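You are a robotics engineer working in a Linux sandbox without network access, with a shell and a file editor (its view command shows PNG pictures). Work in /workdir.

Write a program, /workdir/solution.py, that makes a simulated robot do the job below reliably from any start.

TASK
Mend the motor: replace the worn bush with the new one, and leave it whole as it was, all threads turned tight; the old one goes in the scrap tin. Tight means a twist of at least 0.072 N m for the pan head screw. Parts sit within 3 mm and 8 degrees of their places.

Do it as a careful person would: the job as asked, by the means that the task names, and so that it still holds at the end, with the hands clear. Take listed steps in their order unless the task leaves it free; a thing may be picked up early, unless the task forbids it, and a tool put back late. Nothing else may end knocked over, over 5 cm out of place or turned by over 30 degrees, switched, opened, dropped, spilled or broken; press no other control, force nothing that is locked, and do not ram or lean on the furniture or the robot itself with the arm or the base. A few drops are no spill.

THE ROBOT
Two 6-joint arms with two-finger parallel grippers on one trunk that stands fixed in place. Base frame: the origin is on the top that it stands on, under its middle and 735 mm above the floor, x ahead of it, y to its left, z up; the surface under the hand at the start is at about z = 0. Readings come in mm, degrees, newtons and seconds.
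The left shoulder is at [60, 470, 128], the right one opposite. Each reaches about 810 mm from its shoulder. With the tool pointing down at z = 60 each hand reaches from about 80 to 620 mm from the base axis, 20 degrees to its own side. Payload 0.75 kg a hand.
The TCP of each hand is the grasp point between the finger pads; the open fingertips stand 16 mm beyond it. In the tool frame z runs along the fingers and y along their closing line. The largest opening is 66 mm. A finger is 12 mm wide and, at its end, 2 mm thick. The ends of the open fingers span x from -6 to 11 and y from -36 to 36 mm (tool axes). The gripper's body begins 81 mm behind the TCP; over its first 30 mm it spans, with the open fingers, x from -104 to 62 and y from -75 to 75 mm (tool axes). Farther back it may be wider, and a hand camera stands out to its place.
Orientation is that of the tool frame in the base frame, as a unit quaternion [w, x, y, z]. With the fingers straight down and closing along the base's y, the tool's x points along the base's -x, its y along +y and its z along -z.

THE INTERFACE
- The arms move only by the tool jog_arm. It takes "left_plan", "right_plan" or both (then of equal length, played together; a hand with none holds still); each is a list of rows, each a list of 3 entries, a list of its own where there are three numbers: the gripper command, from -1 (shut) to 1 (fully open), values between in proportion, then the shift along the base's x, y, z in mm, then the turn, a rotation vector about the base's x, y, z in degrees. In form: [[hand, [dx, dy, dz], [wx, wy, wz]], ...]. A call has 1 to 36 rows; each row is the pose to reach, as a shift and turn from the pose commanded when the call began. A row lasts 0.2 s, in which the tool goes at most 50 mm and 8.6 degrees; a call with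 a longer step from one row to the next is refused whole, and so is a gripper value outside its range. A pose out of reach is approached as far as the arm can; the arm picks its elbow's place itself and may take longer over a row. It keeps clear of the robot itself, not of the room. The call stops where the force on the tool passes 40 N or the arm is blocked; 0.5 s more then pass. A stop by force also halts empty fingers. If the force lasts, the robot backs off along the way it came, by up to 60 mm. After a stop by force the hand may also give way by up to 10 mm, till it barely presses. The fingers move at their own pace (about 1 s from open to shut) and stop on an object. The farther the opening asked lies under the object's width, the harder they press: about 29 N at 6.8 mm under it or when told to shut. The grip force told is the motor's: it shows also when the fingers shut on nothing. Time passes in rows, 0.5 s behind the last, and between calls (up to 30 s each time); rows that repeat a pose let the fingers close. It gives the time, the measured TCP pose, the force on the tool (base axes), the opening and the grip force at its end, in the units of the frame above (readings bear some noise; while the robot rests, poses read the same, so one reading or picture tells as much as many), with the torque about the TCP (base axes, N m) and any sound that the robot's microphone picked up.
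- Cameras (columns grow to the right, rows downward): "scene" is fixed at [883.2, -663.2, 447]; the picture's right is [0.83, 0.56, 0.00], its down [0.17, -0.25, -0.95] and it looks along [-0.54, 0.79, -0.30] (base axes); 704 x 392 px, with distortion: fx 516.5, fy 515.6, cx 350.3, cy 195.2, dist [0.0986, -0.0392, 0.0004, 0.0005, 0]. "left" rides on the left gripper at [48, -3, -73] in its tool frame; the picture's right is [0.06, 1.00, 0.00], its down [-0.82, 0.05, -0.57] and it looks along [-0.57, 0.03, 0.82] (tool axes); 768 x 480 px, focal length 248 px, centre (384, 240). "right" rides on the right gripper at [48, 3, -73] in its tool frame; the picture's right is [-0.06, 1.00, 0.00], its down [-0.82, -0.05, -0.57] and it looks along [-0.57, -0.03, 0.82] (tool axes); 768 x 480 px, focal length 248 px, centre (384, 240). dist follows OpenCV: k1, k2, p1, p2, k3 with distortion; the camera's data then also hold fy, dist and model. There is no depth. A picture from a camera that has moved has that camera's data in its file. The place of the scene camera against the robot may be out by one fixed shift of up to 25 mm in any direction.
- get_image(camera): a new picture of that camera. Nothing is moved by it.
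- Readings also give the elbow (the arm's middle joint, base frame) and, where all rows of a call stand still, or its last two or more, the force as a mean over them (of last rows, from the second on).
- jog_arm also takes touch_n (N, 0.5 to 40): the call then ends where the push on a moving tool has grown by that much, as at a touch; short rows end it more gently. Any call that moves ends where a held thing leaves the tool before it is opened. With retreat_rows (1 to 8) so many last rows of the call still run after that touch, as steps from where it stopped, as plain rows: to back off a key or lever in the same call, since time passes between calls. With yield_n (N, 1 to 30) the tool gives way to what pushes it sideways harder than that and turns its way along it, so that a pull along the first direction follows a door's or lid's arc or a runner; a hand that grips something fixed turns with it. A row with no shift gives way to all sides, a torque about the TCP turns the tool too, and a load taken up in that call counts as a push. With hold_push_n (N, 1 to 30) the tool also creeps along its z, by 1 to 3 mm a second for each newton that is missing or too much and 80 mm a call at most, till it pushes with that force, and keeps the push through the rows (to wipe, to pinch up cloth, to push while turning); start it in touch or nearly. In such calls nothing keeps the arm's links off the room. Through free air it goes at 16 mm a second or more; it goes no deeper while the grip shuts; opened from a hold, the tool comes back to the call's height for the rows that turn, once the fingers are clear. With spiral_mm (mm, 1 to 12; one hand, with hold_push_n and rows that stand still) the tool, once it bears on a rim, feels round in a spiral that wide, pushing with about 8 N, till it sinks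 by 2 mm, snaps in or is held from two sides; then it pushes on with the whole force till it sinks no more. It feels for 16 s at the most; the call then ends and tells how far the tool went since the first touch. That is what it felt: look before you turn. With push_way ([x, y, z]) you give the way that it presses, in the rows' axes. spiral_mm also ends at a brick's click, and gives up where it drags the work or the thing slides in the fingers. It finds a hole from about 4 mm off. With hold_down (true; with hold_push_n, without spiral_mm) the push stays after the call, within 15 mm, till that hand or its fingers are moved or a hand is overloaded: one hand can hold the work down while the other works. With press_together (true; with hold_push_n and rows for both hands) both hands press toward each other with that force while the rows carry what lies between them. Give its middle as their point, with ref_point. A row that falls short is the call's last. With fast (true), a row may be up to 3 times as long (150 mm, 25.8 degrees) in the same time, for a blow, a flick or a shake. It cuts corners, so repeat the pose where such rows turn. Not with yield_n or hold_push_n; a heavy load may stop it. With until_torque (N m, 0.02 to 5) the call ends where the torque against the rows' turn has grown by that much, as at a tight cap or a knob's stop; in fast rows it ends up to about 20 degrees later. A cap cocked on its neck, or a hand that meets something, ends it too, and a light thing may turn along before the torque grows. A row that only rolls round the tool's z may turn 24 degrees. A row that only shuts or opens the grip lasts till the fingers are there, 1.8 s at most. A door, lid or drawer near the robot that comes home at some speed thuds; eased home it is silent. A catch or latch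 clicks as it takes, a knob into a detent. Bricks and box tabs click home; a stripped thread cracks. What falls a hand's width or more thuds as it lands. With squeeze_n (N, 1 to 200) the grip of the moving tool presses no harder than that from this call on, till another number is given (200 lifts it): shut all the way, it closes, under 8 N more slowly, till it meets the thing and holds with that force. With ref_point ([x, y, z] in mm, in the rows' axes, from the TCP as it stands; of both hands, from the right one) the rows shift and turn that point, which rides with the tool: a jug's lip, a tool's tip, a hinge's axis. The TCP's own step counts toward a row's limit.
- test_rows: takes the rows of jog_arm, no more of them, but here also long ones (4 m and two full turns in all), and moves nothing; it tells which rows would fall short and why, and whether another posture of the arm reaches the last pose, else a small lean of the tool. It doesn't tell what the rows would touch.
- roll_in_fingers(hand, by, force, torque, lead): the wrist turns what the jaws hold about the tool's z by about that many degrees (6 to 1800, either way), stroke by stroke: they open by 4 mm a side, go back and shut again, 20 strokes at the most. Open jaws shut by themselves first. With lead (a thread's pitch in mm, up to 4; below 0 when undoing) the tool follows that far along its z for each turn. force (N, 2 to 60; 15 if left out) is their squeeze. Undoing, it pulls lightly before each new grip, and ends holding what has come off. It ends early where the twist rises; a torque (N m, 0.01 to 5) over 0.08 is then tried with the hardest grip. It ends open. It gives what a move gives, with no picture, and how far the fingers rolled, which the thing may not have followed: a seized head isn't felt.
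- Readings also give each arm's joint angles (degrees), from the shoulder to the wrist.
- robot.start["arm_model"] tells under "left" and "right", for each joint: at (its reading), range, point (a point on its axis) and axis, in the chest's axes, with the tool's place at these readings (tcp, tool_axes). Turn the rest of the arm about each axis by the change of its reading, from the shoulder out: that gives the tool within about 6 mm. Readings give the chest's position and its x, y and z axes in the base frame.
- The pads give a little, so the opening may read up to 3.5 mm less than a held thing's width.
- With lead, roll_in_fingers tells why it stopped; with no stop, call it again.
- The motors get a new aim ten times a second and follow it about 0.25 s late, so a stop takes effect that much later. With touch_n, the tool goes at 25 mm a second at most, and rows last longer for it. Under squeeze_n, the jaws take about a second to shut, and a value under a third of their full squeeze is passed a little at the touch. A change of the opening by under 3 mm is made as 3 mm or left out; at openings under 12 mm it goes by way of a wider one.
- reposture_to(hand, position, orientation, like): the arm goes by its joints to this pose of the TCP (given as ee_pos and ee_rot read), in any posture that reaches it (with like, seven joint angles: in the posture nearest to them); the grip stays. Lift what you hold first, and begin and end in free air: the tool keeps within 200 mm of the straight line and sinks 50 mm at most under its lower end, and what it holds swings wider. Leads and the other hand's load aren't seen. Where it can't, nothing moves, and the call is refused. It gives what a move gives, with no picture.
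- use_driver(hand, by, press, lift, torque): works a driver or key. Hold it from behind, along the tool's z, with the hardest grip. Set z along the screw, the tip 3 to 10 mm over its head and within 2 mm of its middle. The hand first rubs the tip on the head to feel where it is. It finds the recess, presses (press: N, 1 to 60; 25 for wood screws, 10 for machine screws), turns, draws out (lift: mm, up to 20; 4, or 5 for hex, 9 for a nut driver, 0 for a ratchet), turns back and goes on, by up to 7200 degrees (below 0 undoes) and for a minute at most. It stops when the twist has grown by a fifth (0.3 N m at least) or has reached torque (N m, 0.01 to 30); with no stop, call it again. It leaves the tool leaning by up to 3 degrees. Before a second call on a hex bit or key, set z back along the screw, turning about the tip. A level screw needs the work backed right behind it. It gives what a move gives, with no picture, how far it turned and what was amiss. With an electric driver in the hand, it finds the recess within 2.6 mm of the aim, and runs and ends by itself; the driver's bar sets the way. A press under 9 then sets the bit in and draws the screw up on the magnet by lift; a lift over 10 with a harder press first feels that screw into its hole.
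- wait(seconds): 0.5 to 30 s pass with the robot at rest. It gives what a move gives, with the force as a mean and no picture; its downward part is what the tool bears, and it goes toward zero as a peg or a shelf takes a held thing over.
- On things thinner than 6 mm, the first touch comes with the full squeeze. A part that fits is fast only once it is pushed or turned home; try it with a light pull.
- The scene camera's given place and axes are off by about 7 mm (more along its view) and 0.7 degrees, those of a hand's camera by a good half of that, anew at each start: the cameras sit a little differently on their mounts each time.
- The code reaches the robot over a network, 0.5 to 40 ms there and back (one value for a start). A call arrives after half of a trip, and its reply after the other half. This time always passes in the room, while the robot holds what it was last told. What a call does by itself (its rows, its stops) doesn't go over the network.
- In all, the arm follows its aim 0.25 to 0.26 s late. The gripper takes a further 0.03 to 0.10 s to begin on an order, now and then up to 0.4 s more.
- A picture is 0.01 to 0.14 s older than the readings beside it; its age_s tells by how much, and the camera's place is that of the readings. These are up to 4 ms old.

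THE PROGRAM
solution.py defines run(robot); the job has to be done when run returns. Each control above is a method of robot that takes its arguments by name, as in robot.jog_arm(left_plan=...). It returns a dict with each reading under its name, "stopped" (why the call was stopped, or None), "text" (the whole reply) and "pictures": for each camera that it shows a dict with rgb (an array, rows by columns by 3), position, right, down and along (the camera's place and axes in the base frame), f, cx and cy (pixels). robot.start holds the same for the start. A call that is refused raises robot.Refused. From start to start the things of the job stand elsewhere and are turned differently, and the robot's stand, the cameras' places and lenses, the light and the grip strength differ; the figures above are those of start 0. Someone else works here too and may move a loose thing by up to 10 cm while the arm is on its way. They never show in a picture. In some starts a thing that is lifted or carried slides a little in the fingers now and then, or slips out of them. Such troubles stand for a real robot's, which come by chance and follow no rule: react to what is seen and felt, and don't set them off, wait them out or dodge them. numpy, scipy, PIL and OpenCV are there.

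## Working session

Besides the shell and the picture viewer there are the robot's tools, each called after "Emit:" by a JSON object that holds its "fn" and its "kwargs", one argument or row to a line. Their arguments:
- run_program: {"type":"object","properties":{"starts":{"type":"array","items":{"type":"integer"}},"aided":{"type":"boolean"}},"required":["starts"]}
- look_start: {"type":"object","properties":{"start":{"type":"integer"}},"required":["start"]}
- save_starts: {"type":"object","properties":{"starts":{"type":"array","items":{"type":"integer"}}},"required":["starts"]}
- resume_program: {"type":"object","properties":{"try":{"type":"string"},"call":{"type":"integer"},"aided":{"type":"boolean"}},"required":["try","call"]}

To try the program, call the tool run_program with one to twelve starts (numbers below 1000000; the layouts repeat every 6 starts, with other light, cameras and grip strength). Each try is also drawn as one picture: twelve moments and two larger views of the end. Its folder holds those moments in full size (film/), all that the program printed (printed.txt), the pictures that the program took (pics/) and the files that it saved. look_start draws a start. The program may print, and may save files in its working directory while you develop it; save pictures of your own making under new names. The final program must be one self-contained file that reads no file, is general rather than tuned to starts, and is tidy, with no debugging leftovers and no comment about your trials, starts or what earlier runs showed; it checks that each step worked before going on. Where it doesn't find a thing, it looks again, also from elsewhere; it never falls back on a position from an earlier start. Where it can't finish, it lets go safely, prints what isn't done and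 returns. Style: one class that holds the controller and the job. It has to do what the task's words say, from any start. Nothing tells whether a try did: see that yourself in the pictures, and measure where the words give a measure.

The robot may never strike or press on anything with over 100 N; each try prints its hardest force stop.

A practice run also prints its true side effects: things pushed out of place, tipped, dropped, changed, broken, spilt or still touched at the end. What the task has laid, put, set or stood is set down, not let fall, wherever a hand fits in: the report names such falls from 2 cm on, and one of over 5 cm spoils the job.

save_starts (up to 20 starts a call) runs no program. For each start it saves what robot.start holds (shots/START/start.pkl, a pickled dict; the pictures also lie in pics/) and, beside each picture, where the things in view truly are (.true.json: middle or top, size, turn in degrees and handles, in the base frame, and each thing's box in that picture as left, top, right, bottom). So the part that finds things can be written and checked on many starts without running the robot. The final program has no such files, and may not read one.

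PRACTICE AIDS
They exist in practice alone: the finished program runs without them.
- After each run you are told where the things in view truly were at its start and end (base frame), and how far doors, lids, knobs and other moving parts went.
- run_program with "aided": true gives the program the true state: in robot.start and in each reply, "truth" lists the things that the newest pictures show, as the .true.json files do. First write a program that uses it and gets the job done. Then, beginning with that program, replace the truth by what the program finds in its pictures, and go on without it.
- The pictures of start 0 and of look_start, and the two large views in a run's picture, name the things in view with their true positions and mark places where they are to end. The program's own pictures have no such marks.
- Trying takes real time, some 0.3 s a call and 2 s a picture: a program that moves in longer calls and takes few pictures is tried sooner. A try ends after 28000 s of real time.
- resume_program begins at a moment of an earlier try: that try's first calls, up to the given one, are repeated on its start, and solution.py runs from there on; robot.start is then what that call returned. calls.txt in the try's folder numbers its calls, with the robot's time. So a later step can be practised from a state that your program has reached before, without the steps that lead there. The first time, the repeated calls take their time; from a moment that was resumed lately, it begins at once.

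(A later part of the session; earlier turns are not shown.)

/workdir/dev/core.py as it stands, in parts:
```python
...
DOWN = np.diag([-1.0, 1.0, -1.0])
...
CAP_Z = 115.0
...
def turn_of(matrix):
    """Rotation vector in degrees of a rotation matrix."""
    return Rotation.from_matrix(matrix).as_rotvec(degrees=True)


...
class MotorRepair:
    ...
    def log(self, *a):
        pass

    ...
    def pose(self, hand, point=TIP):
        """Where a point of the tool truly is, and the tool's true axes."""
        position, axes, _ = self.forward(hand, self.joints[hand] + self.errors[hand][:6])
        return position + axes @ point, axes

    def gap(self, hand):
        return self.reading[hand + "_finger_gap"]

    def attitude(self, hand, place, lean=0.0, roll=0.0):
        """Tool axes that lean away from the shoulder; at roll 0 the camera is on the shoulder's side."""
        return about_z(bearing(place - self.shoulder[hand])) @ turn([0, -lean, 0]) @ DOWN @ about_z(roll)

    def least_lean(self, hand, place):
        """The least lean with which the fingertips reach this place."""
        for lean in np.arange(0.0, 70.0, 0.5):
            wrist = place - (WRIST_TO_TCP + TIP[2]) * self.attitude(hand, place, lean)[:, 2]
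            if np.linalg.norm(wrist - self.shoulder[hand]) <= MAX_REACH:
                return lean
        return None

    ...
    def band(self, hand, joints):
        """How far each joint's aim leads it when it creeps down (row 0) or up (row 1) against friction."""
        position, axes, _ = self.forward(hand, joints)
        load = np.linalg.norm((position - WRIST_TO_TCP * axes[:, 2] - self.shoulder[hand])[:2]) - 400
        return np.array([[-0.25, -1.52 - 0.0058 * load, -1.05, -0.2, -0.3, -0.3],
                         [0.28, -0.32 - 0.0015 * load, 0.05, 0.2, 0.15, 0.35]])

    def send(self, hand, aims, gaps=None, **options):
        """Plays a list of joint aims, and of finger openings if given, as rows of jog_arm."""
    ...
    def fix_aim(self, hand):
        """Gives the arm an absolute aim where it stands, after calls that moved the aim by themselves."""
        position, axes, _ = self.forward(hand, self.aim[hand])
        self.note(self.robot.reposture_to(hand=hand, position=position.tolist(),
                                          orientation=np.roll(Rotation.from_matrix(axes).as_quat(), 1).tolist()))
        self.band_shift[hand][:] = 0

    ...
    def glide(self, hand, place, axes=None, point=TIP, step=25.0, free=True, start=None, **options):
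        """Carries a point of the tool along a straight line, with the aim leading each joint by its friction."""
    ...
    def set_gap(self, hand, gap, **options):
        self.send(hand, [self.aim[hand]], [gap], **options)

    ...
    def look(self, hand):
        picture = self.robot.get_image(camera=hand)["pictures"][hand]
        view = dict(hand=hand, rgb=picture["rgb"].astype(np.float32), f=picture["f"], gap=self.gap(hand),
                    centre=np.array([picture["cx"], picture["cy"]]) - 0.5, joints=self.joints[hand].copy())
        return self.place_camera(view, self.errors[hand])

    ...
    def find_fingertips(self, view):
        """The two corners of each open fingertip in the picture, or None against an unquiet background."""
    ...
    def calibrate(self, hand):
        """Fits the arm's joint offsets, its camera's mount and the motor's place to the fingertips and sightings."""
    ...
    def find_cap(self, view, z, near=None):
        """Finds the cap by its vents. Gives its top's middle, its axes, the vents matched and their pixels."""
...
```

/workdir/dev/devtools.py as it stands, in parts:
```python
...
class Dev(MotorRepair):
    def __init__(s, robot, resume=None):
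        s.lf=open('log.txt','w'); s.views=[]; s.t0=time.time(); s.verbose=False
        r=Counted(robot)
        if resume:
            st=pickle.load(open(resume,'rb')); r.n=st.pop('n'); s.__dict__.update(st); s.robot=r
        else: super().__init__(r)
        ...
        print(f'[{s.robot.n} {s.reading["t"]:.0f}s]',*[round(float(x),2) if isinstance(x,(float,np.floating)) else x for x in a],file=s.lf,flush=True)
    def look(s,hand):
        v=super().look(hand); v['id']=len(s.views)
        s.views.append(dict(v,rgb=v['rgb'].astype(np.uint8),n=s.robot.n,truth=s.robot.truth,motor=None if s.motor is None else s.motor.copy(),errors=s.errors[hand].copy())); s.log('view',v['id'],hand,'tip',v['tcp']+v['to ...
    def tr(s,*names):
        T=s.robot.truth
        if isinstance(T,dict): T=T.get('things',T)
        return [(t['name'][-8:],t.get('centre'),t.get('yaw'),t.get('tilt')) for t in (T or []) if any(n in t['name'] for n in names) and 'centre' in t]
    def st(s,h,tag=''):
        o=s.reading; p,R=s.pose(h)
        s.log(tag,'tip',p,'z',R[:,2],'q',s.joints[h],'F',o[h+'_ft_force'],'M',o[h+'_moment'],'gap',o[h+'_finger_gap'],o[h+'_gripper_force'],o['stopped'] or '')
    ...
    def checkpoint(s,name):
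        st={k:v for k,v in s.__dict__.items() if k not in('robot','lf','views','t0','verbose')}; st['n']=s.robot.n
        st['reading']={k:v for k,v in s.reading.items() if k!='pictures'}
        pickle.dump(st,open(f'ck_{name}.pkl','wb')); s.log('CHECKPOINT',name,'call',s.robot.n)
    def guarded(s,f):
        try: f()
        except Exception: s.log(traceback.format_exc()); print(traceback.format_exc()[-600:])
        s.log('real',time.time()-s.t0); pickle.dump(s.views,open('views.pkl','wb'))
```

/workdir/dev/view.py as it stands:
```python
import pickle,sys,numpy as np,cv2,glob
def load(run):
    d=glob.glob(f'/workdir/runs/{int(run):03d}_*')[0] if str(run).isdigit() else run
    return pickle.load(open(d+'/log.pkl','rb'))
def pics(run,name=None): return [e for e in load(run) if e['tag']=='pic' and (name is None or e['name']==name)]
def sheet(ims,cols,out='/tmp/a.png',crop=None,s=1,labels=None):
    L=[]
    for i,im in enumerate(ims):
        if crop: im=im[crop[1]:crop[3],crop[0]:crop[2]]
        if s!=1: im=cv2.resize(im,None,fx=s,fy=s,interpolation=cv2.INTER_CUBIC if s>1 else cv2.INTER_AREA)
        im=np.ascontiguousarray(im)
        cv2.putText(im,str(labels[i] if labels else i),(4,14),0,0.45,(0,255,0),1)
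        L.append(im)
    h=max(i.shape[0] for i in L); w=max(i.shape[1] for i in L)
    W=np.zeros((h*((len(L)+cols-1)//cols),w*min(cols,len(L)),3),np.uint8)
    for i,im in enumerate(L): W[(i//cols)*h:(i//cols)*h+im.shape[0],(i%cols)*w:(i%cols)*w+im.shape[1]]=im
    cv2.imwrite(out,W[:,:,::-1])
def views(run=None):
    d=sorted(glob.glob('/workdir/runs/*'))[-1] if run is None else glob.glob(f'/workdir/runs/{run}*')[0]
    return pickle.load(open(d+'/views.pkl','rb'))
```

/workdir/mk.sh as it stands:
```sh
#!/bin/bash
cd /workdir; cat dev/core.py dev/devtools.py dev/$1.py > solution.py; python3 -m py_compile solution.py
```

```bash
cd /workdir && cat dev/an8.py; cat > dev/exp5.py <<'EOF'

def run(robot):
    s=Dev(robot); s.guarded(lambda: go(s))
def go(s):
    h='right'; s.log('wall',time.time()%10000)
    s.glide('left',np.array([380,300,230.]),DOWN)
    p=np.array([420,-250,170.]); s.glide(h,p+[-40,0,60],s.attitude(h,p)); s.fix_aim(h); s.glide(h,p-[40,0,80],s.attitude(h,p))
    v=s.look(h); c=s.find_fingertips(v); s.tip_pixels[h]=(v,c); s.calibrate(h)
    s.glide(h,p+[-40,100,40],s.attitude(h,p))
    v=s.look(h); r=s.find_cap(v,CAP_Z); s.log(r[0],turn_of(r[1]),len(r[2]))
    s.motor=np.r_[r[0][:2],CAP_Z,turn_of(r[1])[2]]
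    for dp,lean,roll in (([0,0,70],14,0),([0,0,70],12,75),([-15,-15,65],8,150),([0,0,70],14,75),([0,0,70],14,-60),([10,10,90],24,0)):
        p=s.motor[:3]+dp; s.glide(h,p,s.attitude(h,p,lean,roll))
        v=s.look(h); r=s.find_cap(v,CAP_Z,s.motor[:3]); s.log(r[0],turn_of(r[1]),len(r[2]))
        s.sightings[h].append((v,r[2],r[3])); s.calibrate(h)
    s.checkpoint('cal')
    s.log('wall',time.time()%10000)
EOF
./mk.sh exp5; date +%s | awk '{print $1%10000}'
```

```text
from core import *
def finger(g):
    P=[]
    for h in np.arange(0,60,1.):
        for x in np.linspace(min(-6,-1.7-.16*h),8.2+.253*h,12):
            for y in np.linspace(g/2,g/2+2+.255*h,6): P+= [[x,y,-h],[x,-y,-h]]
    return np.array(P)
M=np.array([430,-50,115.]); sh=np.array([60,-470,128.])
for a,lean in ((225,0),(315,0),(135,1),(45,7),(45,9),(45,11)):
    sc=M+polar(36,a,1); out=[]
    for roll in range(-170,171,10):
        R=about_z(bearing(sc-sh))@turn([0,-lean,0])@DOWN@about_z(roll)
        X=finger(16)@R.T+sc-M; r=np.linalg.norm(X[:,:2],axis=1)
        d1=np.hypot(np.maximum(r-16.5,0),np.maximum(X[:,2]-18,0)).min(); d2=np.hypot(np.maximum(r-4,0),np.maximum(X[:,2]-47,0)).min()
        out.append(f'{min(d1,d2):.0f}')
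    print(a,lean,round(np.linalg.norm(sc-215.7*R[:,2]-sh)),' '.join(f'{o:>3}' for o in out))
print('          ',' '.join(f'{r//10:>3}' for r in range(-170,171,10)))
26
```

Emit:
{"fn": "run_program", "kwargs": {
  "starts": [1,8,12,20],
  "aided": true
}}

```text
start 1: the program ran to its end; ended at 28 s after 19 calls; force stops 0; side effects: none; picture: runs/012_start1/film.png
truly, at the start (base frame, mm): new bush middle [480.0, 100.0, 22.0], turned 90.0 degrees; vented end cap middle [430.0, -50.0, 104.0], turned 90.0 degrees; pan head screw middle [405.0, -25.0, 110.0], turned 90.0 degrees; pan head screw middle [405.0, -75.0, 110.0], turned 90.0 degrees; pan head screw middle [455.0, -75.0, 110.0], turned 90.0 degrees; pan head screw middle [455.0, -25.0, 110.0], turned 90.0 degrees; scrap tin top [390.0, 250.0, 16.0], turned 90.0 degrees; motor leaflet middle [164.0, -117.0, 133.0], turned 90.0 degrees; customer motor middle [415.0, -50.0, 87.0], turned 90.0 degrees; scrap tin middle [390.0, 250.0, 23.0], turned 90.0 degrees; motor service board middle [460.0, -50.0, 19.0], turned 90.0 degrees; service screwdriver middle [560.0, 240.0, 27.0], turned -90.0 degrees
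truly, at the end (base frame, mm): new bush middle [480.0, 100.0, 22.0], turned 90.0 degrees; oil slinger middle [430.0, -50.0, 114.0], turned 90.0 degrees; vented end cap middle [430.0, -50.0, 104.0], turned 90.0 degrees; bush retainer middle [430.0, -50.0, 95.0], turned 90.0 degrees; pan head screw middle [405.0, -25.0, 110.0], turned 90.0 degrees; pan head screw middle [405.0, -75.0, 110.0], turned 90.0 degrees; pan head screw middle [455.0, -75.0, 110.0], turned 90.0 degrees; pan head screw middle [455.0, -25.0, 110.0], turned 90.0 degrees; scrap tin top [390.0, 250.0, 16.0], turned 90.0 degrees; customer motor middle [415.0, -50.0, 87.0], turned 90.0 degrees; motor service board middle [460.0, -50.0, 19.0], turned 90.0 degrees; scrap tin middle [390.0, 250.0, 23.0], turned 90.0 degrees; service screwdriver middle [560.0, 240.0, 27.0], turned -90.0 degrees; motor leaflet middle [164.0, -117.0, 133.0], turned 90.0 degrees

start 8: the program ran to its end; ended at 8 s after 7 calls; force stops 0; side effects: none; picture: runs/012_start8/film.png
truly, at the start (base frame, mm): new bush middle [480.0, 100.0, 22.0], turned 90.0 degrees; oil slinger middle [430.0, -50.0, 114.0], turned 90.0 degrees; vented end cap middle [430.0, -50.0, 104.0], turned 90.0 degrees; bush retainer middle [430.0, -50.0, 95.0], turned 90.0 degrees; pan head screw middle [405.0, -75.0, 110.0], turned 90.0 degrees; pan head screw middle [455.0, -75.0, 110.0], turned 90.0 degrees; pan head screw middle [455.0, -25.0, 110.0], turned 90.0 degrees; scrap tin top [390.0, 250.0, 16.0], turned 90.0 degrees; motor leaflet middle [175.0, -35.0, 133.0], turned 88.0 degrees; customer motor middle [415.0, -50.0, 87.0], turned 90.0 degrees; scrap tin middle [390.0, 250.0, 23.0], turned 90.0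 degrees; motor service board middle [460.0, -50.0, 19.0], turned 90.0 degrees; service screwdriver middle [560.0, 240.0, 27.0], turned -90.0 degrees
truly, at the end (base frame, mm): new bush middle [480.0, 100.0, 22.0], turned 90.0 degrees; oil slinger middle [430.0, -50.0, 114.0], turned 90.0 degrees; vented end cap middle [430.0, -50.0, 104.0], turned 90.0 degrees; bush retainer middle [430.0, -50.0, 95.0], turned 90.0 degrees; pan head screw middle [405.0, -75.0, 110.0], turned 90.0 degrees; pan head screw middle [455.0, -75.0, 110.0], turned 90.0 degrees; pan head screw middle [455.0, -25.0, 110.0], turned 90.0 degrees; scrap tin top [390.0, 250.0, 16.0], turned 90.0 degrees; customer motor middle [415.0, -50.0, 87.0], turned 90.0 degrees; scrap tin middle [390.0, 250.0, 23.0], turned 90.0 degrees; motor service board middle [460.0, -50.0, 19.0], turned 90.0 degrees; motor leaflet middle [175.0, -35.0, 133.0], turned 88.0 degrees; service screwdriver middle [560.0, 240.0, 27.0], turned -90.0 degrees
Traceback (most recent call last):
  File "solution.py", line 454, in guarded
    try: f()
         ~^^
  File "solution.py", line 459, in <lambda>
    s=Dev(robot); s.guarded(lambda: go(s))
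                                    ~~^^^
  File "solution.py", line 466, in go
    v=s.look(h); r=s.find_cap(v,CAP_Z); s.log(r[0],turn_of(r[1]),len(r[2]))
                                              ~^^^
TypeError: 'NoneType' object is not subscriptable

start 12: the program ran to its end; ended at 8 s after 7 calls; force stops 0; side effects: none; picture: runs/012_start12/film.png
truly, at the start (base frame, mm): new bush middle [480.0, 100.0, 22.0], turned 90.0 degrees; vented end cap middle [430.0, -50.0, 104.0], turned 90.0 degrees; pan head screw middle [405.0, -25.0, 110.0], turned 90.0 degrees; pan head screw middle [405.0, -75.0, 110.0], turned 90.0 degrees; pan head screw middle [455.0, -75.0, 110.0], turned 90.0 degrees; pan head screw middle [455.0, -25.0, 110.0], turned 90.0 degrees; scrap tin top [390.0, 250.0, 16.0], turned 90.0 degrees; motor leaflet middle [170.0, -113.0, 133.0], turned 88.0 degrees; customer motor middle [415.0, -50.0, 87.0], turned 90.0 degrees; scrap tin middle [390.0, 250.0, 23.0], turned 90.0 degrees; motor service board middle [460.0, -50.0, 19.0], turned 90.0 degrees; service screwdriver middle [560.0, 240.0, 27.0], turned -90.0 degrees
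truly, at the end (base frame, mm): new bush middle [480.0, 100.0, 22.0], turned 90.0 degrees; oil slinger middle [430.0, -50.0, 114.0], turned 90.0 degrees; vented end cap middle [430.0, -50.0, 104.0], turned 90.0 degrees; bush retainer middle [430.0, -50.0, 95.0], turned 90.0 degrees; pan head screw middle [405.0, -25.0, 110.0], turned 90.0 degrees; pan head screw middle [405.0, -75.0, 110.0], turned 90.0 degrees; pan head screw middle [455.0, -75.0, 110.0], turned 90.0 degrees; pan head screw middle [455.0, -25.0, 110.0], turned 90.0 degrees; scrap tin top [390.0, 250.0, 16.0], turned 90.0 degrees; customer motor middle [415.0, -50.0, 87.0], turned 90.0 degrees; scrap tin middle [390.0, 250.0, 23.0], turned 90.0 degrees; motor leaflet middle [170.0, -113.0, 133.0], turned 88.0 degrees; motor service board middle [460.0, -50.0, 19.0], turned 90.0 degrees; service screwdriver middle [560.0, 240.0, 27.0], turned -90.0 degrees
Traceback (most recent call last):
  File "solution.py", line 454, in guarded
    try: f()
         ~^^
  File "solution.py", line 459, in <lambda>
    s=Dev(robot); s.guarded(lambda: go(s))
                                    ~~^^^
  File "solution.py", line 466, in go
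    v=s.look(h); r=s.find_cap(v,CAP_Z); s.log(r[0],turn_of(r[1]),len(r[2]))
                                              ~^^^
TypeError: 'NoneType' object is not subscriptable

start 20: the program ran to its end; ended at 30 s after 19 calls; force stops 0; side effects: none; picture: runs/012_start20/film.png
truly, at the start (base frame, mm): new bush middle [480.0, 100.0, 22.0], turned 90.0 degrees; oil slinger middle [430.0, -50.0, 114.0], turned 90.0 degrees; vented end cap middle [430.0, -50.0, 104.0], turned 90.0 degrees; scrap tin top [390.0, 250.0, 16.0], turned 90.0 degrees; scrap tin middle [390.0, 250.0, 23.0], turned 90.0 degrees; motor leaflet middle [175.0, -35.0, 133.0], turned 88.0 degrees; customer motor middle [415.0, -50.0, 87.0], turned 90.0 degrees; service screwdriver middle [560.0, 240.0, 27.0], turned -90.0 degrees; motor service board middle [460.0, -50.0, 19.0], turned 90.0 degrees
truly, at the end (base frame, mm): new bush middle [480.0, 100.0, 22.0], turned 90.0 degrees; oil slinger middle [430.0, -50.0, 114.0], turned 90.0 degrees; vented end cap middle [430.0, -50.0, 104.0], turned 90.0 degrees; bush retainer middle [430.0, -50.0, 95.0], turned 90.0 degrees; pan head screw middle [405.0, -25.0, 110.0], turned 90.0 degrees; pan head screw middle [455.0, -75.0, 110.0], turned 90.0 degrees; pan head screw middle [455.0, -25.0, 110.0], turned 90.0 degrees; scrap tin top [390.0, 250.0, 16.0], turned 90.0 degrees; customer motor middle [415.0, -50.0, 87.0], turned 90.0 degrees; motor service board middle [460.0, -50.0, 19.0], turned 90.0 degrees; scrap tin middle [390.0, 250.0, 23.0], turned 90.0 degrees; motor leaflet middle [175.0, -35.0, 133.0], turned 88.0 degrees; service screwdriver middle [560.0, 240.0, 27.0], turned -90.0 degrees
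```

```bash
cd /workdir && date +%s | awk '{print $1%10000}'; grep -h "wall\|real" runs/012_*/log.txt; for d in runs/012_start1 runs/012_start20; do grep calib $d/log.txt | tail -1 | cut -c1-250; done; cd dev; python3 an8.py; python3 -c "
from view import *
ims=[pickle.load(open(f'/workdir/runs/012_start{k}/views.pkl','rb'))[i]['rgb'] for k in (8,12) for i in (0,1)]
sheet(ims,2)"
```

```text
83
[0 0s] wall 48.67
[19 28s] wall 64.69
[19 28s] real 16.02
[0 0s] wall 48.67
[7 8s] real 4.55
[0 0s] wall 48.85
[19 30s] wall 69.91
[19 30s] real 21.06
[0 0s] wall 48.67
[7 8s] real 4.41
[19 28s] calib right [ 0.02  0.27 -0.5   2.07 -2.99  3.27  7.28 -3.89 -4.67  0.29  0.51  0.07] [436.5  -42.31 115.     0.86] [-0.4   0.35  0.28 -0.43 -0.77  1.32  1.08 -0.9 ] 0.27
[19 30s] calib right [ 0.02 -0.27  0.65  1.79 -2.28 -0.45 -1.09  1.39  0.93  0.29 -0.05  0.43] [432.82 -44.04 115.     0.04] [-0.28  0.68  0.58 -1.47 -1.62 -0.05  2.26  0.65] 0.37
225 0 562   7   5   3   1   1   1   2   4   5   5   4   4   5   6   8  10  12  14  14  12  10   8   6   4   4   4   5   5   4   2   1   1   2   4   6
315 0 595   4   4   4   5   7   9  11  13  15  13  11   9   7   5   4   4   4   5   4   3   1   0   1   2   5   6   8   6   5   2   1   0   1   3   4
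135 1 595   5   4   2   1   0   1   3   5   7   7   6   4   2   1   1   2   3   5   5   4   4   4   6   7  10  12  13  14  13  11   8   6   5   4   4
45 7 604  11  10   8   5   3   2   1   2   2   2   1   0   0   0   0   1   3   5   4   3   1   0   0   0   0   1   2   2   1   1   2   4   6   8  10
45 9 597  11   9   7   5   3   1   0   1   1   1   0   0   0   0   0   1   2   4   4   2   0   0   0   0   0   1   1   1   1   0   1   3   5   8  10
45 11 589  10   9   7   4   2   0   0   0   0   0   0   0   0   0   0   0   1   3   3   1   0   0   0   0   0   0   0   0   0   0   1   2   5   7   9
           -17 -16 -15 -14 -13 -12 -11 -10  -9  -8  -7  -6  -5  -4  -3  -2  -1   0   1   2   3   4   5   6   7   8   9  10  11  12  13  14  15  16  17
```

View /tmp/a.png

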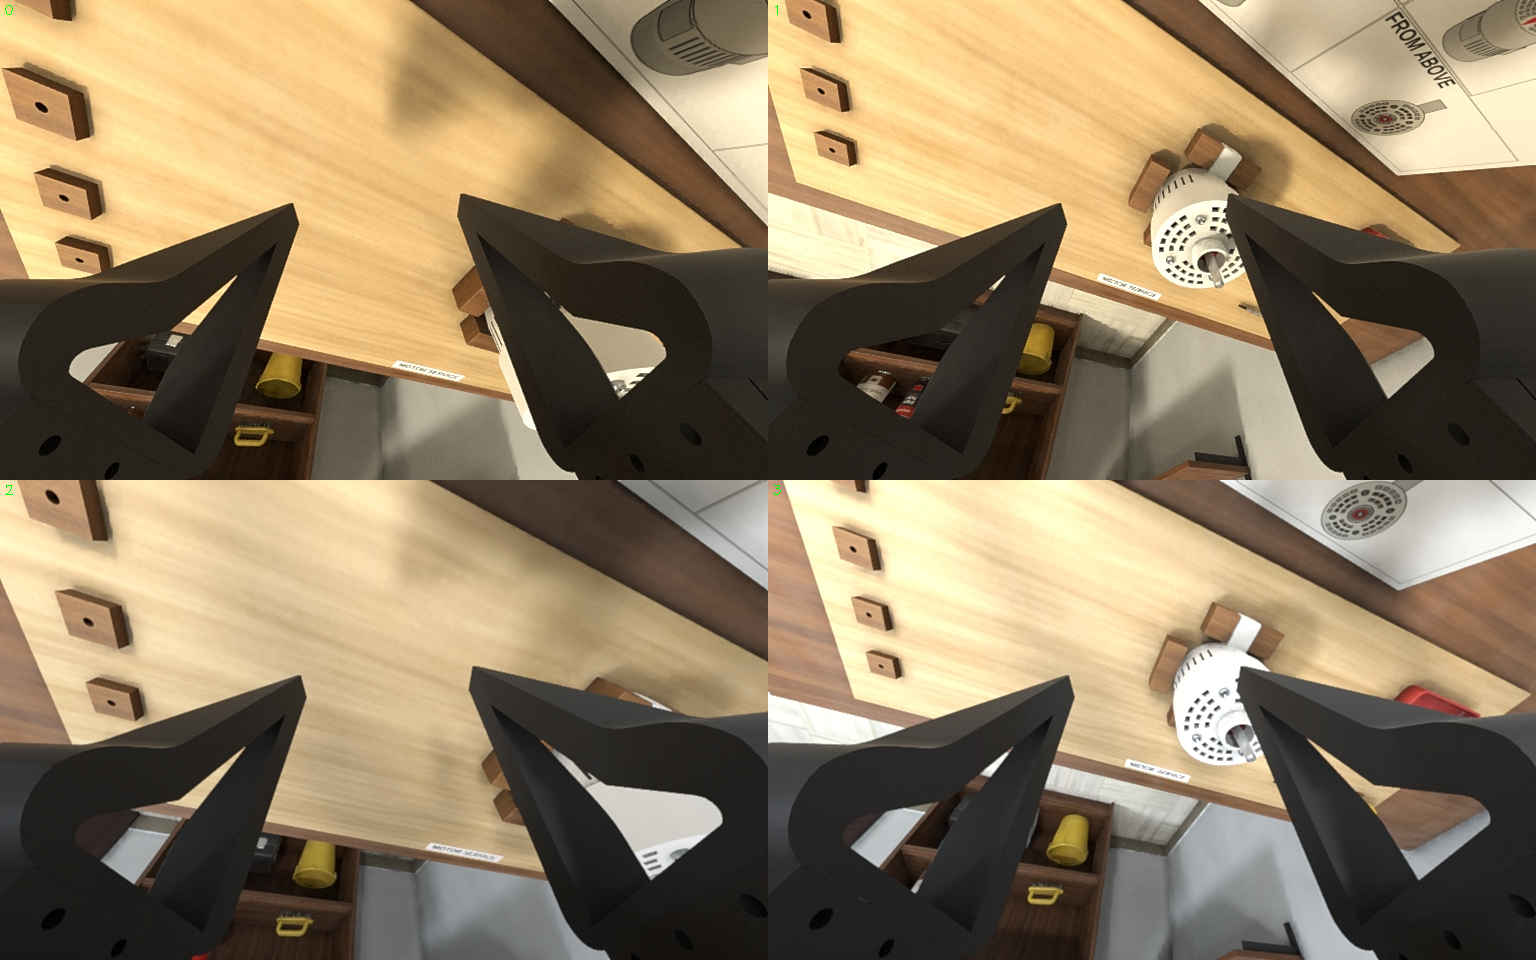

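```bash
cd /workdir
cat > dev/exp6.py <<'EOF'

def run(robot):
    s=Dev(robot,'/workdir/runs/010_start0/ck_touch.pkl'); s.guarded(lambda: go(s))
def go(s):
    h='right'; E6=np.eye(6)[5]
    b=s.band(h,s.joints[h])
    base=s.joints[h]+b.mean(0); base[1]=s.joints[h][1]+b[1,1]+0.1
    s.send(h,[base]); s.st(h)
    def roll(a,b,st=23):
        n=int(abs(b-a)/st)+1; return [base+E6*(a+(b-a)*k/n) for k in range(1,n+1)]
    A=55
    s.send(h,roll(0,-A),[14]*3); s.st(h,'back')
    for k in range(16):
        aims=[];gaps=[]
        for i in range(2):
            r=roll(-A,A); aims+=r; gaps+=[14]*len(r)
            aims+=[aims[-1]]; gaps+=[0]
            r=roll(A,-A); aims+=r+r[-1:]; gaps+=[0]*(len(r)+1)
            aims+=[aims[-1]]; gaps+=[14]
        t=time.time(); s.send(h,aims[:-1],gaps); s.st(h,f'strokes {time.time()-t:.1f}'); 
        s.look(h); s.log([t for t in s.tr('head') if t[1][0]<430 and t[1][1]<-50])
        s.set_gap(h,14)
        if k%4==3: s.checkpoint(f'k{k}')
EOF
./mk.sh exp6
```

```text
(no output)
```

Emit:
{"fn": "resume_program", "kwargs": {
  "try": "010_start0",
  "call": 149,
  "aided": true
}}

```text
start 0: the program ran to its end; ended at 263 s after 50 calls; force stops 0; side effects: mo screw1 is still touched; mo motor is still touched; picture: runs/013_start0/film.png
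truly, at the start (base frame, mm): new bush middle [480.0, 100.0, 22.0], turned 90.0 degrees; vented end cap middle [430.0, -50.0, 104.0], turned 90.0 degrees; pan head screw middle [405.0, -75.0, 110.0], turned 90.0 degrees; pan head screw middle [455.0, -75.0, 110.0], turned 90.0 degrees; pan head screw middle [455.0, -25.0, 110.0], turned 90.0 degrees; scrap tin top [390.0, 250.0, 16.0], turned 90.0 degrees; motor leaflet middle [170.0, -113.0, 133.0], turned 88.0 degrees; customer motor middle [415.0, -50.0, 87.0], turned 90.0 degrees; motor service board middle [460.0, -50.0, 19.0], turned 90.0 degrees; scrap tin middle [390.0, 250.0, 23.0], turned 90.0 degrees; service screwdriver middle [560.0, 240.0, 27.0], turned -90.0 degrees
truly, at the end (base frame, mm): new bush middle [480.0, 101.0, 22.0], turned 90.0 degrees; vented end cap middle [432.0, -48.0, 104.0], turned 91.0 degrees; bush retainer middle [432.0, -48.0, 96.0], turned 91.0 degrees; pan head screw middle [406.0, -23.0, 111.0], turned 91.0 degrees; pan head screw middle [407.0, -74.0, 116.0], turned 44.0 degrees; pan head screw middle [458.0, -73.0, 110.0], turned 91.0 degrees; pan head screw middle [457.0, -22.0, 110.0], turned 91.0 degrees; scrap tin top [390.0, 251.0, 16.0], turned 90.0 degrees; customer motor middle [417.0, -48.0, 88.0], turned 91.0 degrees; motor service board middle [460.0, -49.0, 19.0], turned 90.0 degrees; scrap tin middle [390.0, 251.0, 23.0], turned 90.0 degrees; motor leaflet middle [170.0, -113.0, 133.0], turned 88.0 degrees; service screwdriver middle [560.0, 241.0, 27.0], turned -90.0 degrees; swing gear board middle [428.0, -107.0, -261.0], turned 90.0 degrees
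```

```bash
cd /workdir && ./L 200 | sed 's/ z \[[^]]*\]//'
```

```text
[150 146s]  tip [401.36 -71.21 114.97] q [49.32 38.02 51.43 -0.88 92.21 -7.09] F [-4.8, -5.5, 0.9] M [-0.01, -0.05, -0.02] gap 17.8 0.0 
[151 147s] back tip [405.12 -75.76 115.12] q [ 48.76  38.05  51.35  -1.09  92.56 -60.98] F [-3.7, -4.7, 4.4] M [0.28, -0.02, -0.2] gap 13.7 0.0 
[152 153s] strokes 11.6 tip [402.8  -74.83 115.31] q [ 49.05  38.06  51.31  -1.17  92.82 -61.28] F [-2.8, -5.7, 3.2] M [0.09, 0.03, -0.06] gap 7.8 29.1 
[153 153s] [('ad screw', [406.0, -75.0, 111.0], -62.0, 0)]
[155 160s] strokes 12.3 tip [403.42 -75.77 115.41] q [ 48.98  37.99  51.41  -1.28  92.81 -61.71] F [-4.5, -7.3, 3.3] M [-0.06, 0.06, -0.04] gap 7.3 29.4 
[156 160s] [('ad screw', [406.0, -75.0, 111.0], 125.0, 0)]
[158 167s] strokes 13.9 tip [402.43 -72.7  115.92] q [ 48.91  38.14  51.05  -0.38  92.71 -60.51] F [-5.1, -4.7, 5.9] M [0.9, 0.17, -0.7] gap 7.9 29.4 
[159 167s] [('ad screw', [405.0, -74.0, 112.0], -62.0, 1)]
[161 174s] strokes 12.6 tip [402.87 -73.42 115.76] q [ 48.8   37.98  51.36  -0.31  92.48 -60.71] F [-5.1, -4.6, -0.1] M [0.14, -0.05, -0.26] gap 7.9 28.9 
[162 174s] [('ad screw', [406.0, -74.0, 112.0], 118.0, 0)]
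[163 176s] CHECKPOINT k3 call 163
[164 182s] strokes 11.0 tip [403.09 -73.56 115.48] q [ 48.86  38.    51.37  -0.53  92.46 -61.19] F [-4.9, -6.0, 2.0] M [0.38, 0.02, -0.22] gap 7.9 28.9 
[165 182s] [('ad screw', [406.0, -74.0, 112.0], -60.0, 0)]
[167 189s] strokes 11.5 tip [402.91 -73.36 115.45] q [ 49.08  38.    51.37  -1.01  92.45 -61.3 ] F [-0.2, -2.4, 6.3] M [0.2, 0.03, -0.18] gap 7.8 29.1 
[168 189s] [('ad screw', [406.0, -74.0, 113.0], 125.0, 0)]
[170 196s] strokes 10.3 tip [402.79 -73.07 115.41] q [ 48.85  38.02  51.36  -0.37  92.43 -61.4 ] F [-3.9, -3.5, 2.2] M [0.33, -0.08, -0.17] gap 7.9 29.0 
[171 196s] [('ad screw', [406.0, -74.0, 113.0], -61.0, 0)]
[173 203s] strokes 11.0 tip [403.11 -73.52 115.6 ] q [ 49.1   38.03  51.3   -1.11  92.52 -61.48] F [-1.2, -2.8, 6.2] M [0.18, 0.05, -0.17] gap 7.8 28.8 
[174 203s] [('ad screw', [406.0, -74.0, 114.0], 125.0, 0)]
[175 204s] CHECKPOINT k7 call 175
[176 210s] strokes 11.1 tip [403.05 -73.66 115.37] q [ 48.83  38.1   51.23  -0.48  92.63 -60.3 ] F [-2.2, -4.7, 7.2] M [0.86, 0.16, -0.71] gap 7.9 28.7 
[177 210s] [('ad screw', [406.0, -74.0, 114.0], -62.0, 0)]
[179 218s] strokes 9.5 tip [403.17 -74.82 115.05] q [ 49.08  38.12  51.25  -1.3   92.81 -61.3 ] F [-5.4, -7.9, 2.8] M [0.08, -0.08, -0.08] gap 7.9 28.4 
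[180 218s] [('ad screw', [406.0, -75.0, 114.0], 135.0, 0)]
[182 225s] strokes 9.8 tip [403.1  -73.32 115.59] q [ 48.9   38.12  51.15  -0.59  92.62 -61.18] F [-3.2, -3.4, 2.1] M [0.32, 0.0, -0.21] gap 7.9 28.9 
[183 225s] [('ad screw', [406.0, -74.0, 115.0], -47.0, 0)]
[185 232s] strokes 12.8 tip [403.52 -73.51 115.55] q [ 48.93  38.19  51.02  -0.8   92.72 -61.5 ] F [-1.4, -3.8, 6.2] M [0.35, -0.01, -0.2] gap 7.8 28.6 
[186 232s] [('ad screw', [407.0, -75.0, 115.0], 140.0, 1)]
[187 234s] CHECKPOINT k11 call 187
[188 240s] strokes 10.3 tip [402.97 -72.16 115.87] q [ 49.    38.15  51.03  -0.61  92.53 -61.58] F [-3.1, -2.0, 4.0] M [0.15, 0.0, -0.18] gap 7.9 29.0 
[189 240s] [('ad screw', [406.0, -74.0, 115.0], -173.0, 1)]
[191 247s] strokes 8.7 tip [403.29 -73.62 115.6 ] q [ 49.03  38.03  51.29  -1.    92.51 -61.5 ] F [-4.6, -5.0, 2.6] M [0.31, -0.07, -0.22] gap 8.0 28.7 
[192 247s] [('ad screw', [406.0, -75.0, 115.0], -76.0, 3)]
[194 254s] strokes 7.9 tip [403.21 -73.08 115.65] q [ 49.03  38.1   51.16  -0.89  92.55 -61.47] F [-2.9, -4.1, 3.7] M [0.33, -0.07, -0.22] gap 8.0 28.7 
[195 254s] [('ad screw', [406.0, -75.0, 115.0], 14.0, 3)]
[197 262s] strokes 9.7 tip [403.22 -72.97 115.87] q [ 48.91  38.09  51.15  -0.59  92.54 -61.43] F [-3.3, -4.8, 1.6] M [0.34, -0.01, -0.22] gap 7.9 28.7 
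[198 262s] [('ad screw', [406.0, -74.0, 115.0], 45.0, 0)]
[199 262s] CHECKPOINT k15 call 199
[199 262s] real 217.13
```

```bash
cd /workdir/dev && python3 -c "
from view import *
V=views('013')
sheet([v['rgb'] for v in V],4,crop=(320,160,450,270),s=3)"
```

```text
(no output)
```

View /tmp/a.png

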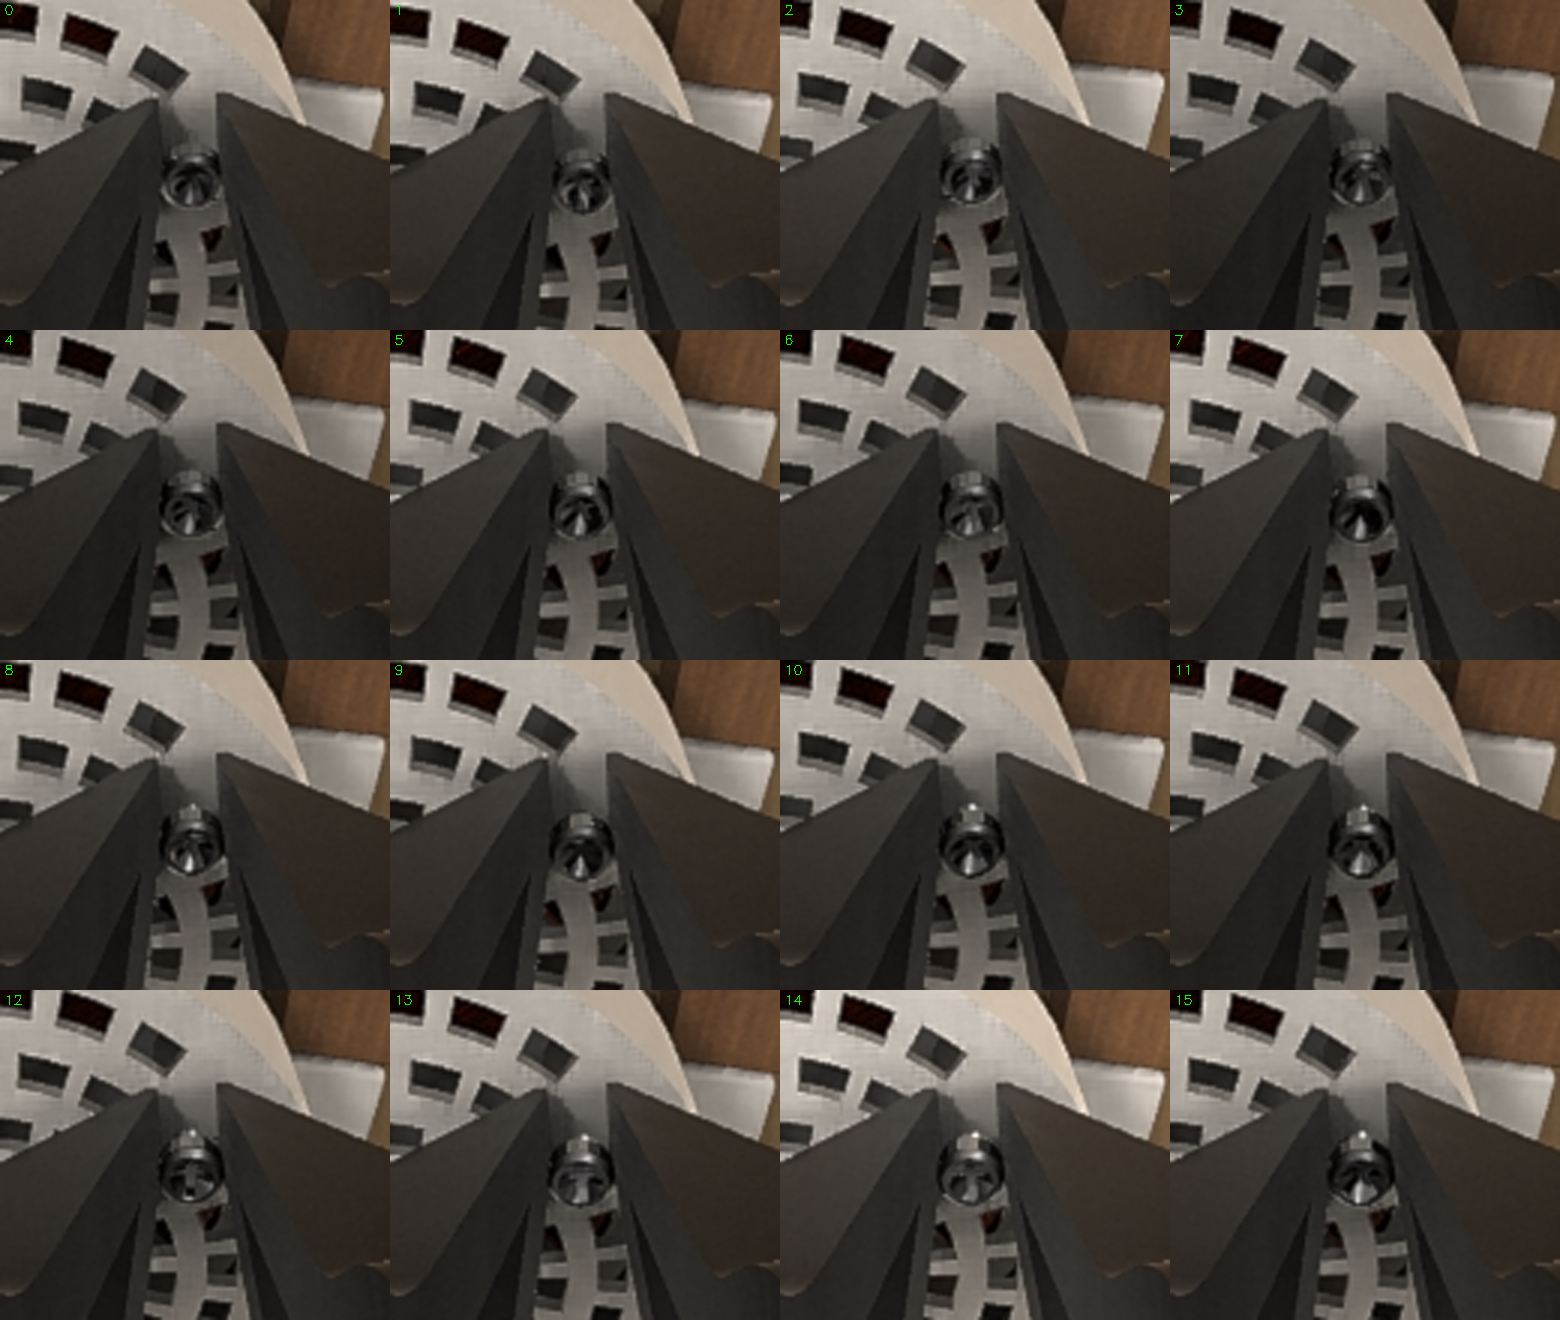

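View /workdir/runs/013_start0/film.png

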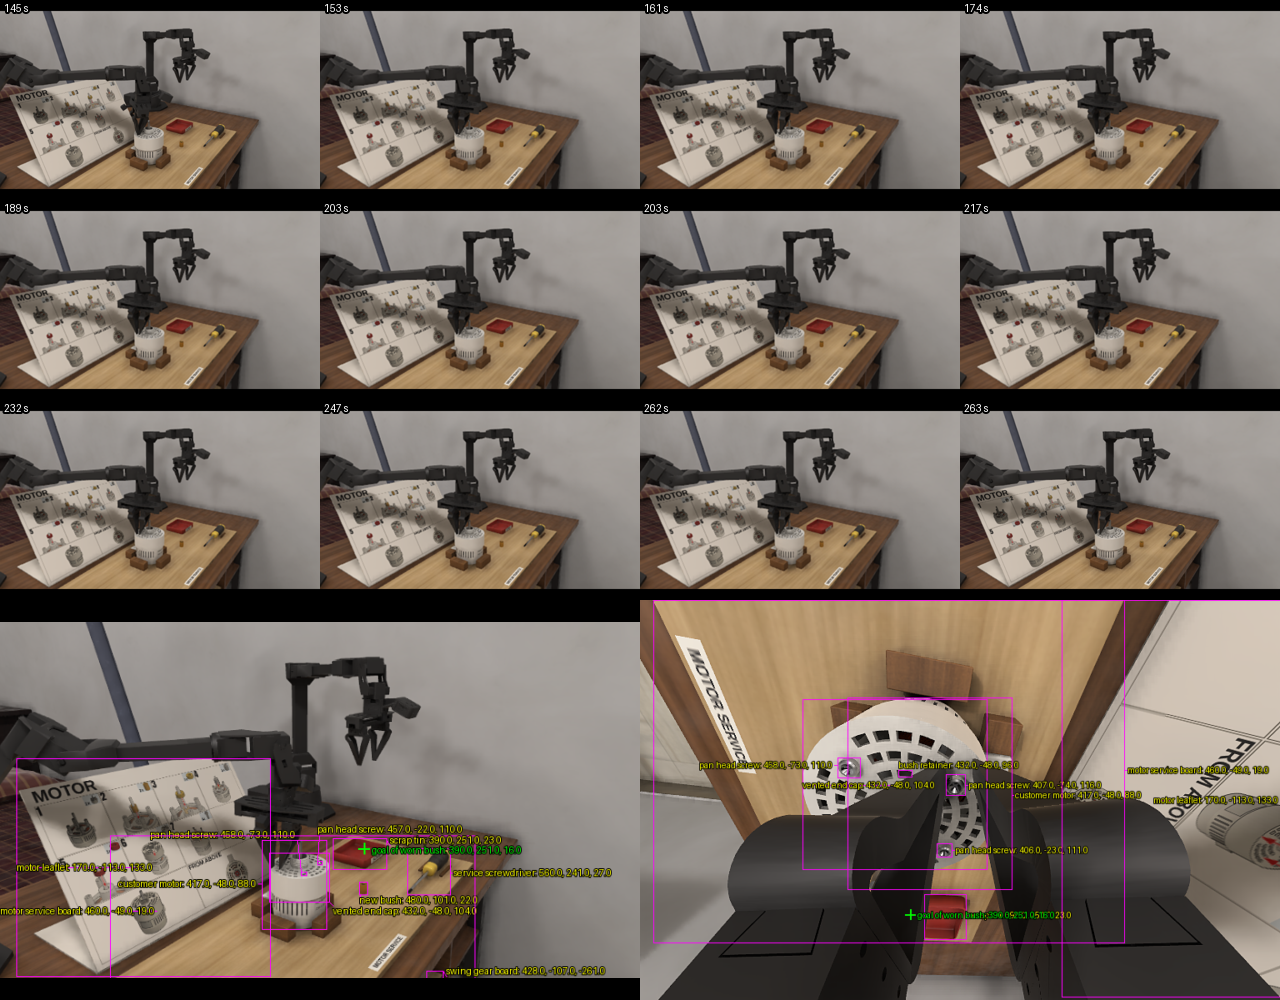

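```bash
cd /workdir
python3 - <<'EOF'
import re
p='/workdir/dev/devtools.py'; s=open(p).read()
s=s.replace("s.lf=open('log.txt','w'); s.views=[];","s.lf=open('log.txt','w'); s.views=[]; s.rec=[];")
s=s.replace("    def look(s,hand):","""    def send(s,hand,aims,gaps=None,**o):
        q0=s.joints[hand].copy(); a0=s.aim[hand].copy(); ok=super().send(hand,aims,gaps,**o); r=s.reading
        s.rec.append(dict(hand=hand,q0=q0,a0=a0,aims=np.array(aims),q=s.joints[hand].copy(),F=r[hand+'_ft_force'],M=r[hand+'_moment'],t=r['t'],ok=ok,n=s.robot.n,gap=s.gap(hand))); return ok
    def look(s,hand):""")
s=s.replace("('robot','lf','views','t0','verbose')","('robot','lf','views','t0','verbose','rec')")
s=s.replace("pickle.dump(s.views,open('views.pkl','wb'))","pickle.dump(s.views,open('views.pkl','wb')); pickle.dump((s.rec,s.chain),open('rec.pkl','wb'))")
open(p,'w').write(s)
EOF
cat > dev/exp7.py <<'EOF'

def run(robot):
    s=Dev(robot); s.guarded(lambda: go(s))
def go(s):
    rng=np.random.default_rng(1)
    for h,sg in (('left',1),('right',-1)):
        p=np.array([380,sg*260,200.]); s.glide(h,p,s.attitude(h,p)); s.fix_aim(h)
    for h,sg in (('right',-1),('left',1)):
        for k in range(14):
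            p=np.array([rng.uniform(380,500),sg*rng.uniform(130,330),rng.uniform(70,200)]) if k%2 else np.array([rng.uniform(400,450),rng.uniform(-70,-20) if sg<0 else rng.uniform(20,100),rng.uniform(190,220)])
            R=s.attitude(h,p,s.least_lean(h,p)+rng.uniform(2,8),rng.uniform(-60,60))
            q=s.pose(h)[0]
            s.glide(h,np.r_[q[:2],max(q[2],190)],s.attitude(h,q,s.least_lean(h,np.r_[q[:2],max(q[2],190)])+5,0))
            s.glide(h,np.r_[p[:2],max(p[2],190)],s.attitude(h,p,s.least_lean(h,np.r_[p[:2],max(p[2],190)])+5,0))
            s.glide(h,p,R)
            b=s.band(h,s.joints[h]); mid=s.joints[h]+b.mean(0); w=(b[1]-b[0])/2
            s.send(h,[mid]*4)
            for f in (0.6,-0.6): s.send(h,[mid+f*w*rng.choice([-1,1],6)]*4)
        p=np.array([380,sg*260,200.]); s.glide(h,p,s.attitude(h,p))
EOF
./mk.sh exp7
```

```text
(no output)
```

Emit:
{"fn": "run_program", "kwargs": {
  "starts": [0,1,2],
  "aided": true
}}

```text
start 0: the program ran to its end; ended at 263 s after 174 calls; force stops 0; side effects: none; picture: runs/014_start0/film.png
truly, at the start (base frame, mm): new bush middle [480.0, 100.0, 22.0], turned 90.0 degrees; vented end cap middle [430.0, -50.0, 104.0], turned 90.0 degrees; pan head screw middle [405.0, -75.0, 110.0], turned 90.0 degrees; pan head screw middle [455.0, -75.0, 110.0], turned 90.0 degrees; pan head screw middle [455.0, -25.0, 110.0], turned 90.0 degrees; scrap tin top [390.0, 250.0, 16.0], turned 90.0 degrees; motor leaflet middle [170.0, -113.0, 133.0], turned 88.0 degrees; customer motor middle [415.0, -50.0, 87.0], turned 90.0 degrees; motor service board middle [460.0, -50.0, 19.0], turned 90.0 degrees; scrap tin middle [390.0, 250.0, 23.0], turned 90.0 degrees; service screwdriver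 middle [560.0, 240.0, 27.0], turned -90.0 degrees
truly, at the end (base frame, mm): new bush middle [480.0, 100.0, 22.0], turned 90.0 degrees; vented end cap middle [430.0, -50.0, 104.0], turned 90.0 degrees; pan head screw middle [405.0, -75.0, 110.0], turned 90.0 degrees; pan head screw middle [455.0, -75.0, 110.0], turned 90.0 degrees; pan head screw middle [455.0, -25.0, 110.0], turned 90.0 degrees; scrap tin top [390.0, 250.0, 16.0], turned 90.0 degrees; scrap tin middle [390.0, 250.0, 23.0], turned 90.0 degrees; service screwdriver middle [560.0, 240.0, 27.0], turned -90.0 degrees; customer motor middle [415.0, -50.0, 87.0], turned 90.0 degrees; motor leaflet middle [170.0, -113.0, 133.0], turned 88.0 degrees; motor service board middle [460.0, -50.0, 19.0], turned 90.0 degrees

start 1: the program ran to its end; ended at 267 s after 174 calls; force stops 0; side effects: none; picture: runs/014_start1/film.png
truly, at the start (base frame, mm): new bush middle [480.0, 100.0, 22.0], turned 90.0 degrees; vented end cap middle [430.0, -50.0, 104.0], turned 90.0 degrees; pan head screw middle [405.0, -25.0, 110.0], turned 90.0 degrees; pan head screw middle [405.0, -75.0, 110.0], turned 90.0 degrees; pan head screw middle [455.0, -75.0, 110.0], turned 90.0 degrees; pan head screw middle [455.0, -25.0, 110.0], turned 90.0 degrees; scrap tin top [390.0, 250.0, 16.0], turned 90.0 degrees; motor leaflet middle [164.0, -117.0, 133.0], turned 90.0 degrees; customer motor middle [415.0, -50.0, 87.0], turned 90.0 degrees; scrap tin middle [390.0, 250.0, 23.0], turned 90.0 degrees; motor service board middle [460.0, -50.0, 19.0], turned 90.0 degrees; service screwdriver middle [560.0, 240.0, 27.0], turned -90.0 degrees
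truly, at the end (base frame, mm): new bush middle [480.0, 100.0, 22.0], turned 90.0 degrees; vented end cap middle [430.0, -50.0, 104.0], turned 90.0 degrees; pan head screw middle [405.0, -25.0, 110.0], turned 90.0 degrees; pan head screw middle [405.0, -75.0, 110.0], turned 90.0 degrees; pan head screw middle [455.0, -75.0, 110.0], turned 90.0 degrees; pan head screw middle [455.0, -25.0, 110.0], turned 90.0 degrees; scrap tin top [390.0, 250.0, 16.0], turned 90.0 degrees; scrap tin middle [390.0, 250.0, 23.0], turned 90.0 degrees; service screwdriver middle [560.0, 240.0, 27.0], turned -90.0 degrees; customer motor middle [415.0, -50.0, 87.0], turned 90.0 degrees; motor leaflet middle [164.0, -117.0, 133.0], turned 90.0 degrees; motor service board middle [460.0, -50.0, 19.0], turned 90.0 degrees

start 2: the program ran to its end; ended at 266 s after 174 calls; force stops 0; side effects: none; picture: runs/014_start2/film.png
truly, at the start (base frame, mm): new bush middle [480.0, 100.0, 22.0], turned 90.0 degrees; oil slinger middle [430.0, -50.0, 114.0], turned 90.0 degrees; vented end cap middle [430.0, -50.0, 104.0], turned 90.0 degrees; bush retainer middle [430.0, -50.0, 95.0], turned 90.0 degrees; pan head screw middle [405.0, -24.0, 110.0], turned 90.0 degrees; pan head screw middle [405.0, -75.0, 110.0], turned 90.0 degrees; pan head screw middle [455.0, -75.0, 110.0], turned 90.0 degrees; pan head screw middle [455.0, -24.0, 110.0], turned 90.0 degrees; scrap tin top [390.0, 250.0, 16.0], turned 90.0 degrees; motor leaflet middle [175.0, -35.0, 133.0], turned 88.0 degrees; customer motor middle [415.0, -50.0, 87.0], turned 90.0 degrees; motor service board middle [460.0, -50.0, 19.0], turned 90.0 degrees; scrap tin middle [390.0, 250.0, 23.0],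 turned 90.0 degrees; service screwdriver middle [560.0, 240.0, 27.0], turned -90.0 degrees
truly, at the end (base frame, mm): new bush middle [480.0, 100.0, 22.0], turned 90.0 degrees; oil slinger middle [430.0, -50.0, 114.0], turned 90.0 degrees; vented end cap middle [430.0, -50.0, 104.0], turned 90.0 degrees; pan head screw middle [405.0, -24.0, 110.0], turned 90.0 degrees; pan head screw middle [405.0, -75.0, 110.0], turned 90.0 degrees; pan head screw middle [455.0, -75.0, 110.0], turned 90.0 degrees; pan head screw middle [455.0, -24.0, 110.0], turned 90.0 degrees; scrap tin top [390.0, 250.0, 16.0], turned 90.0 degrees; scrap tin middle [390.0, 250.0, 23.0], turned 90.0 degrees; service screwdriver middle [560.0, 240.0, 27.0], turned -90.0 degrees; customer motor middle [415.0, -50.0, 87.0], turned 90.0 degrees; motor service board middle [460.0, -50.0, 19.0], turned 90.0 degrees; motor leaflet middle [175.0, -35.0, 133.0], turned 88.0 degrees
```

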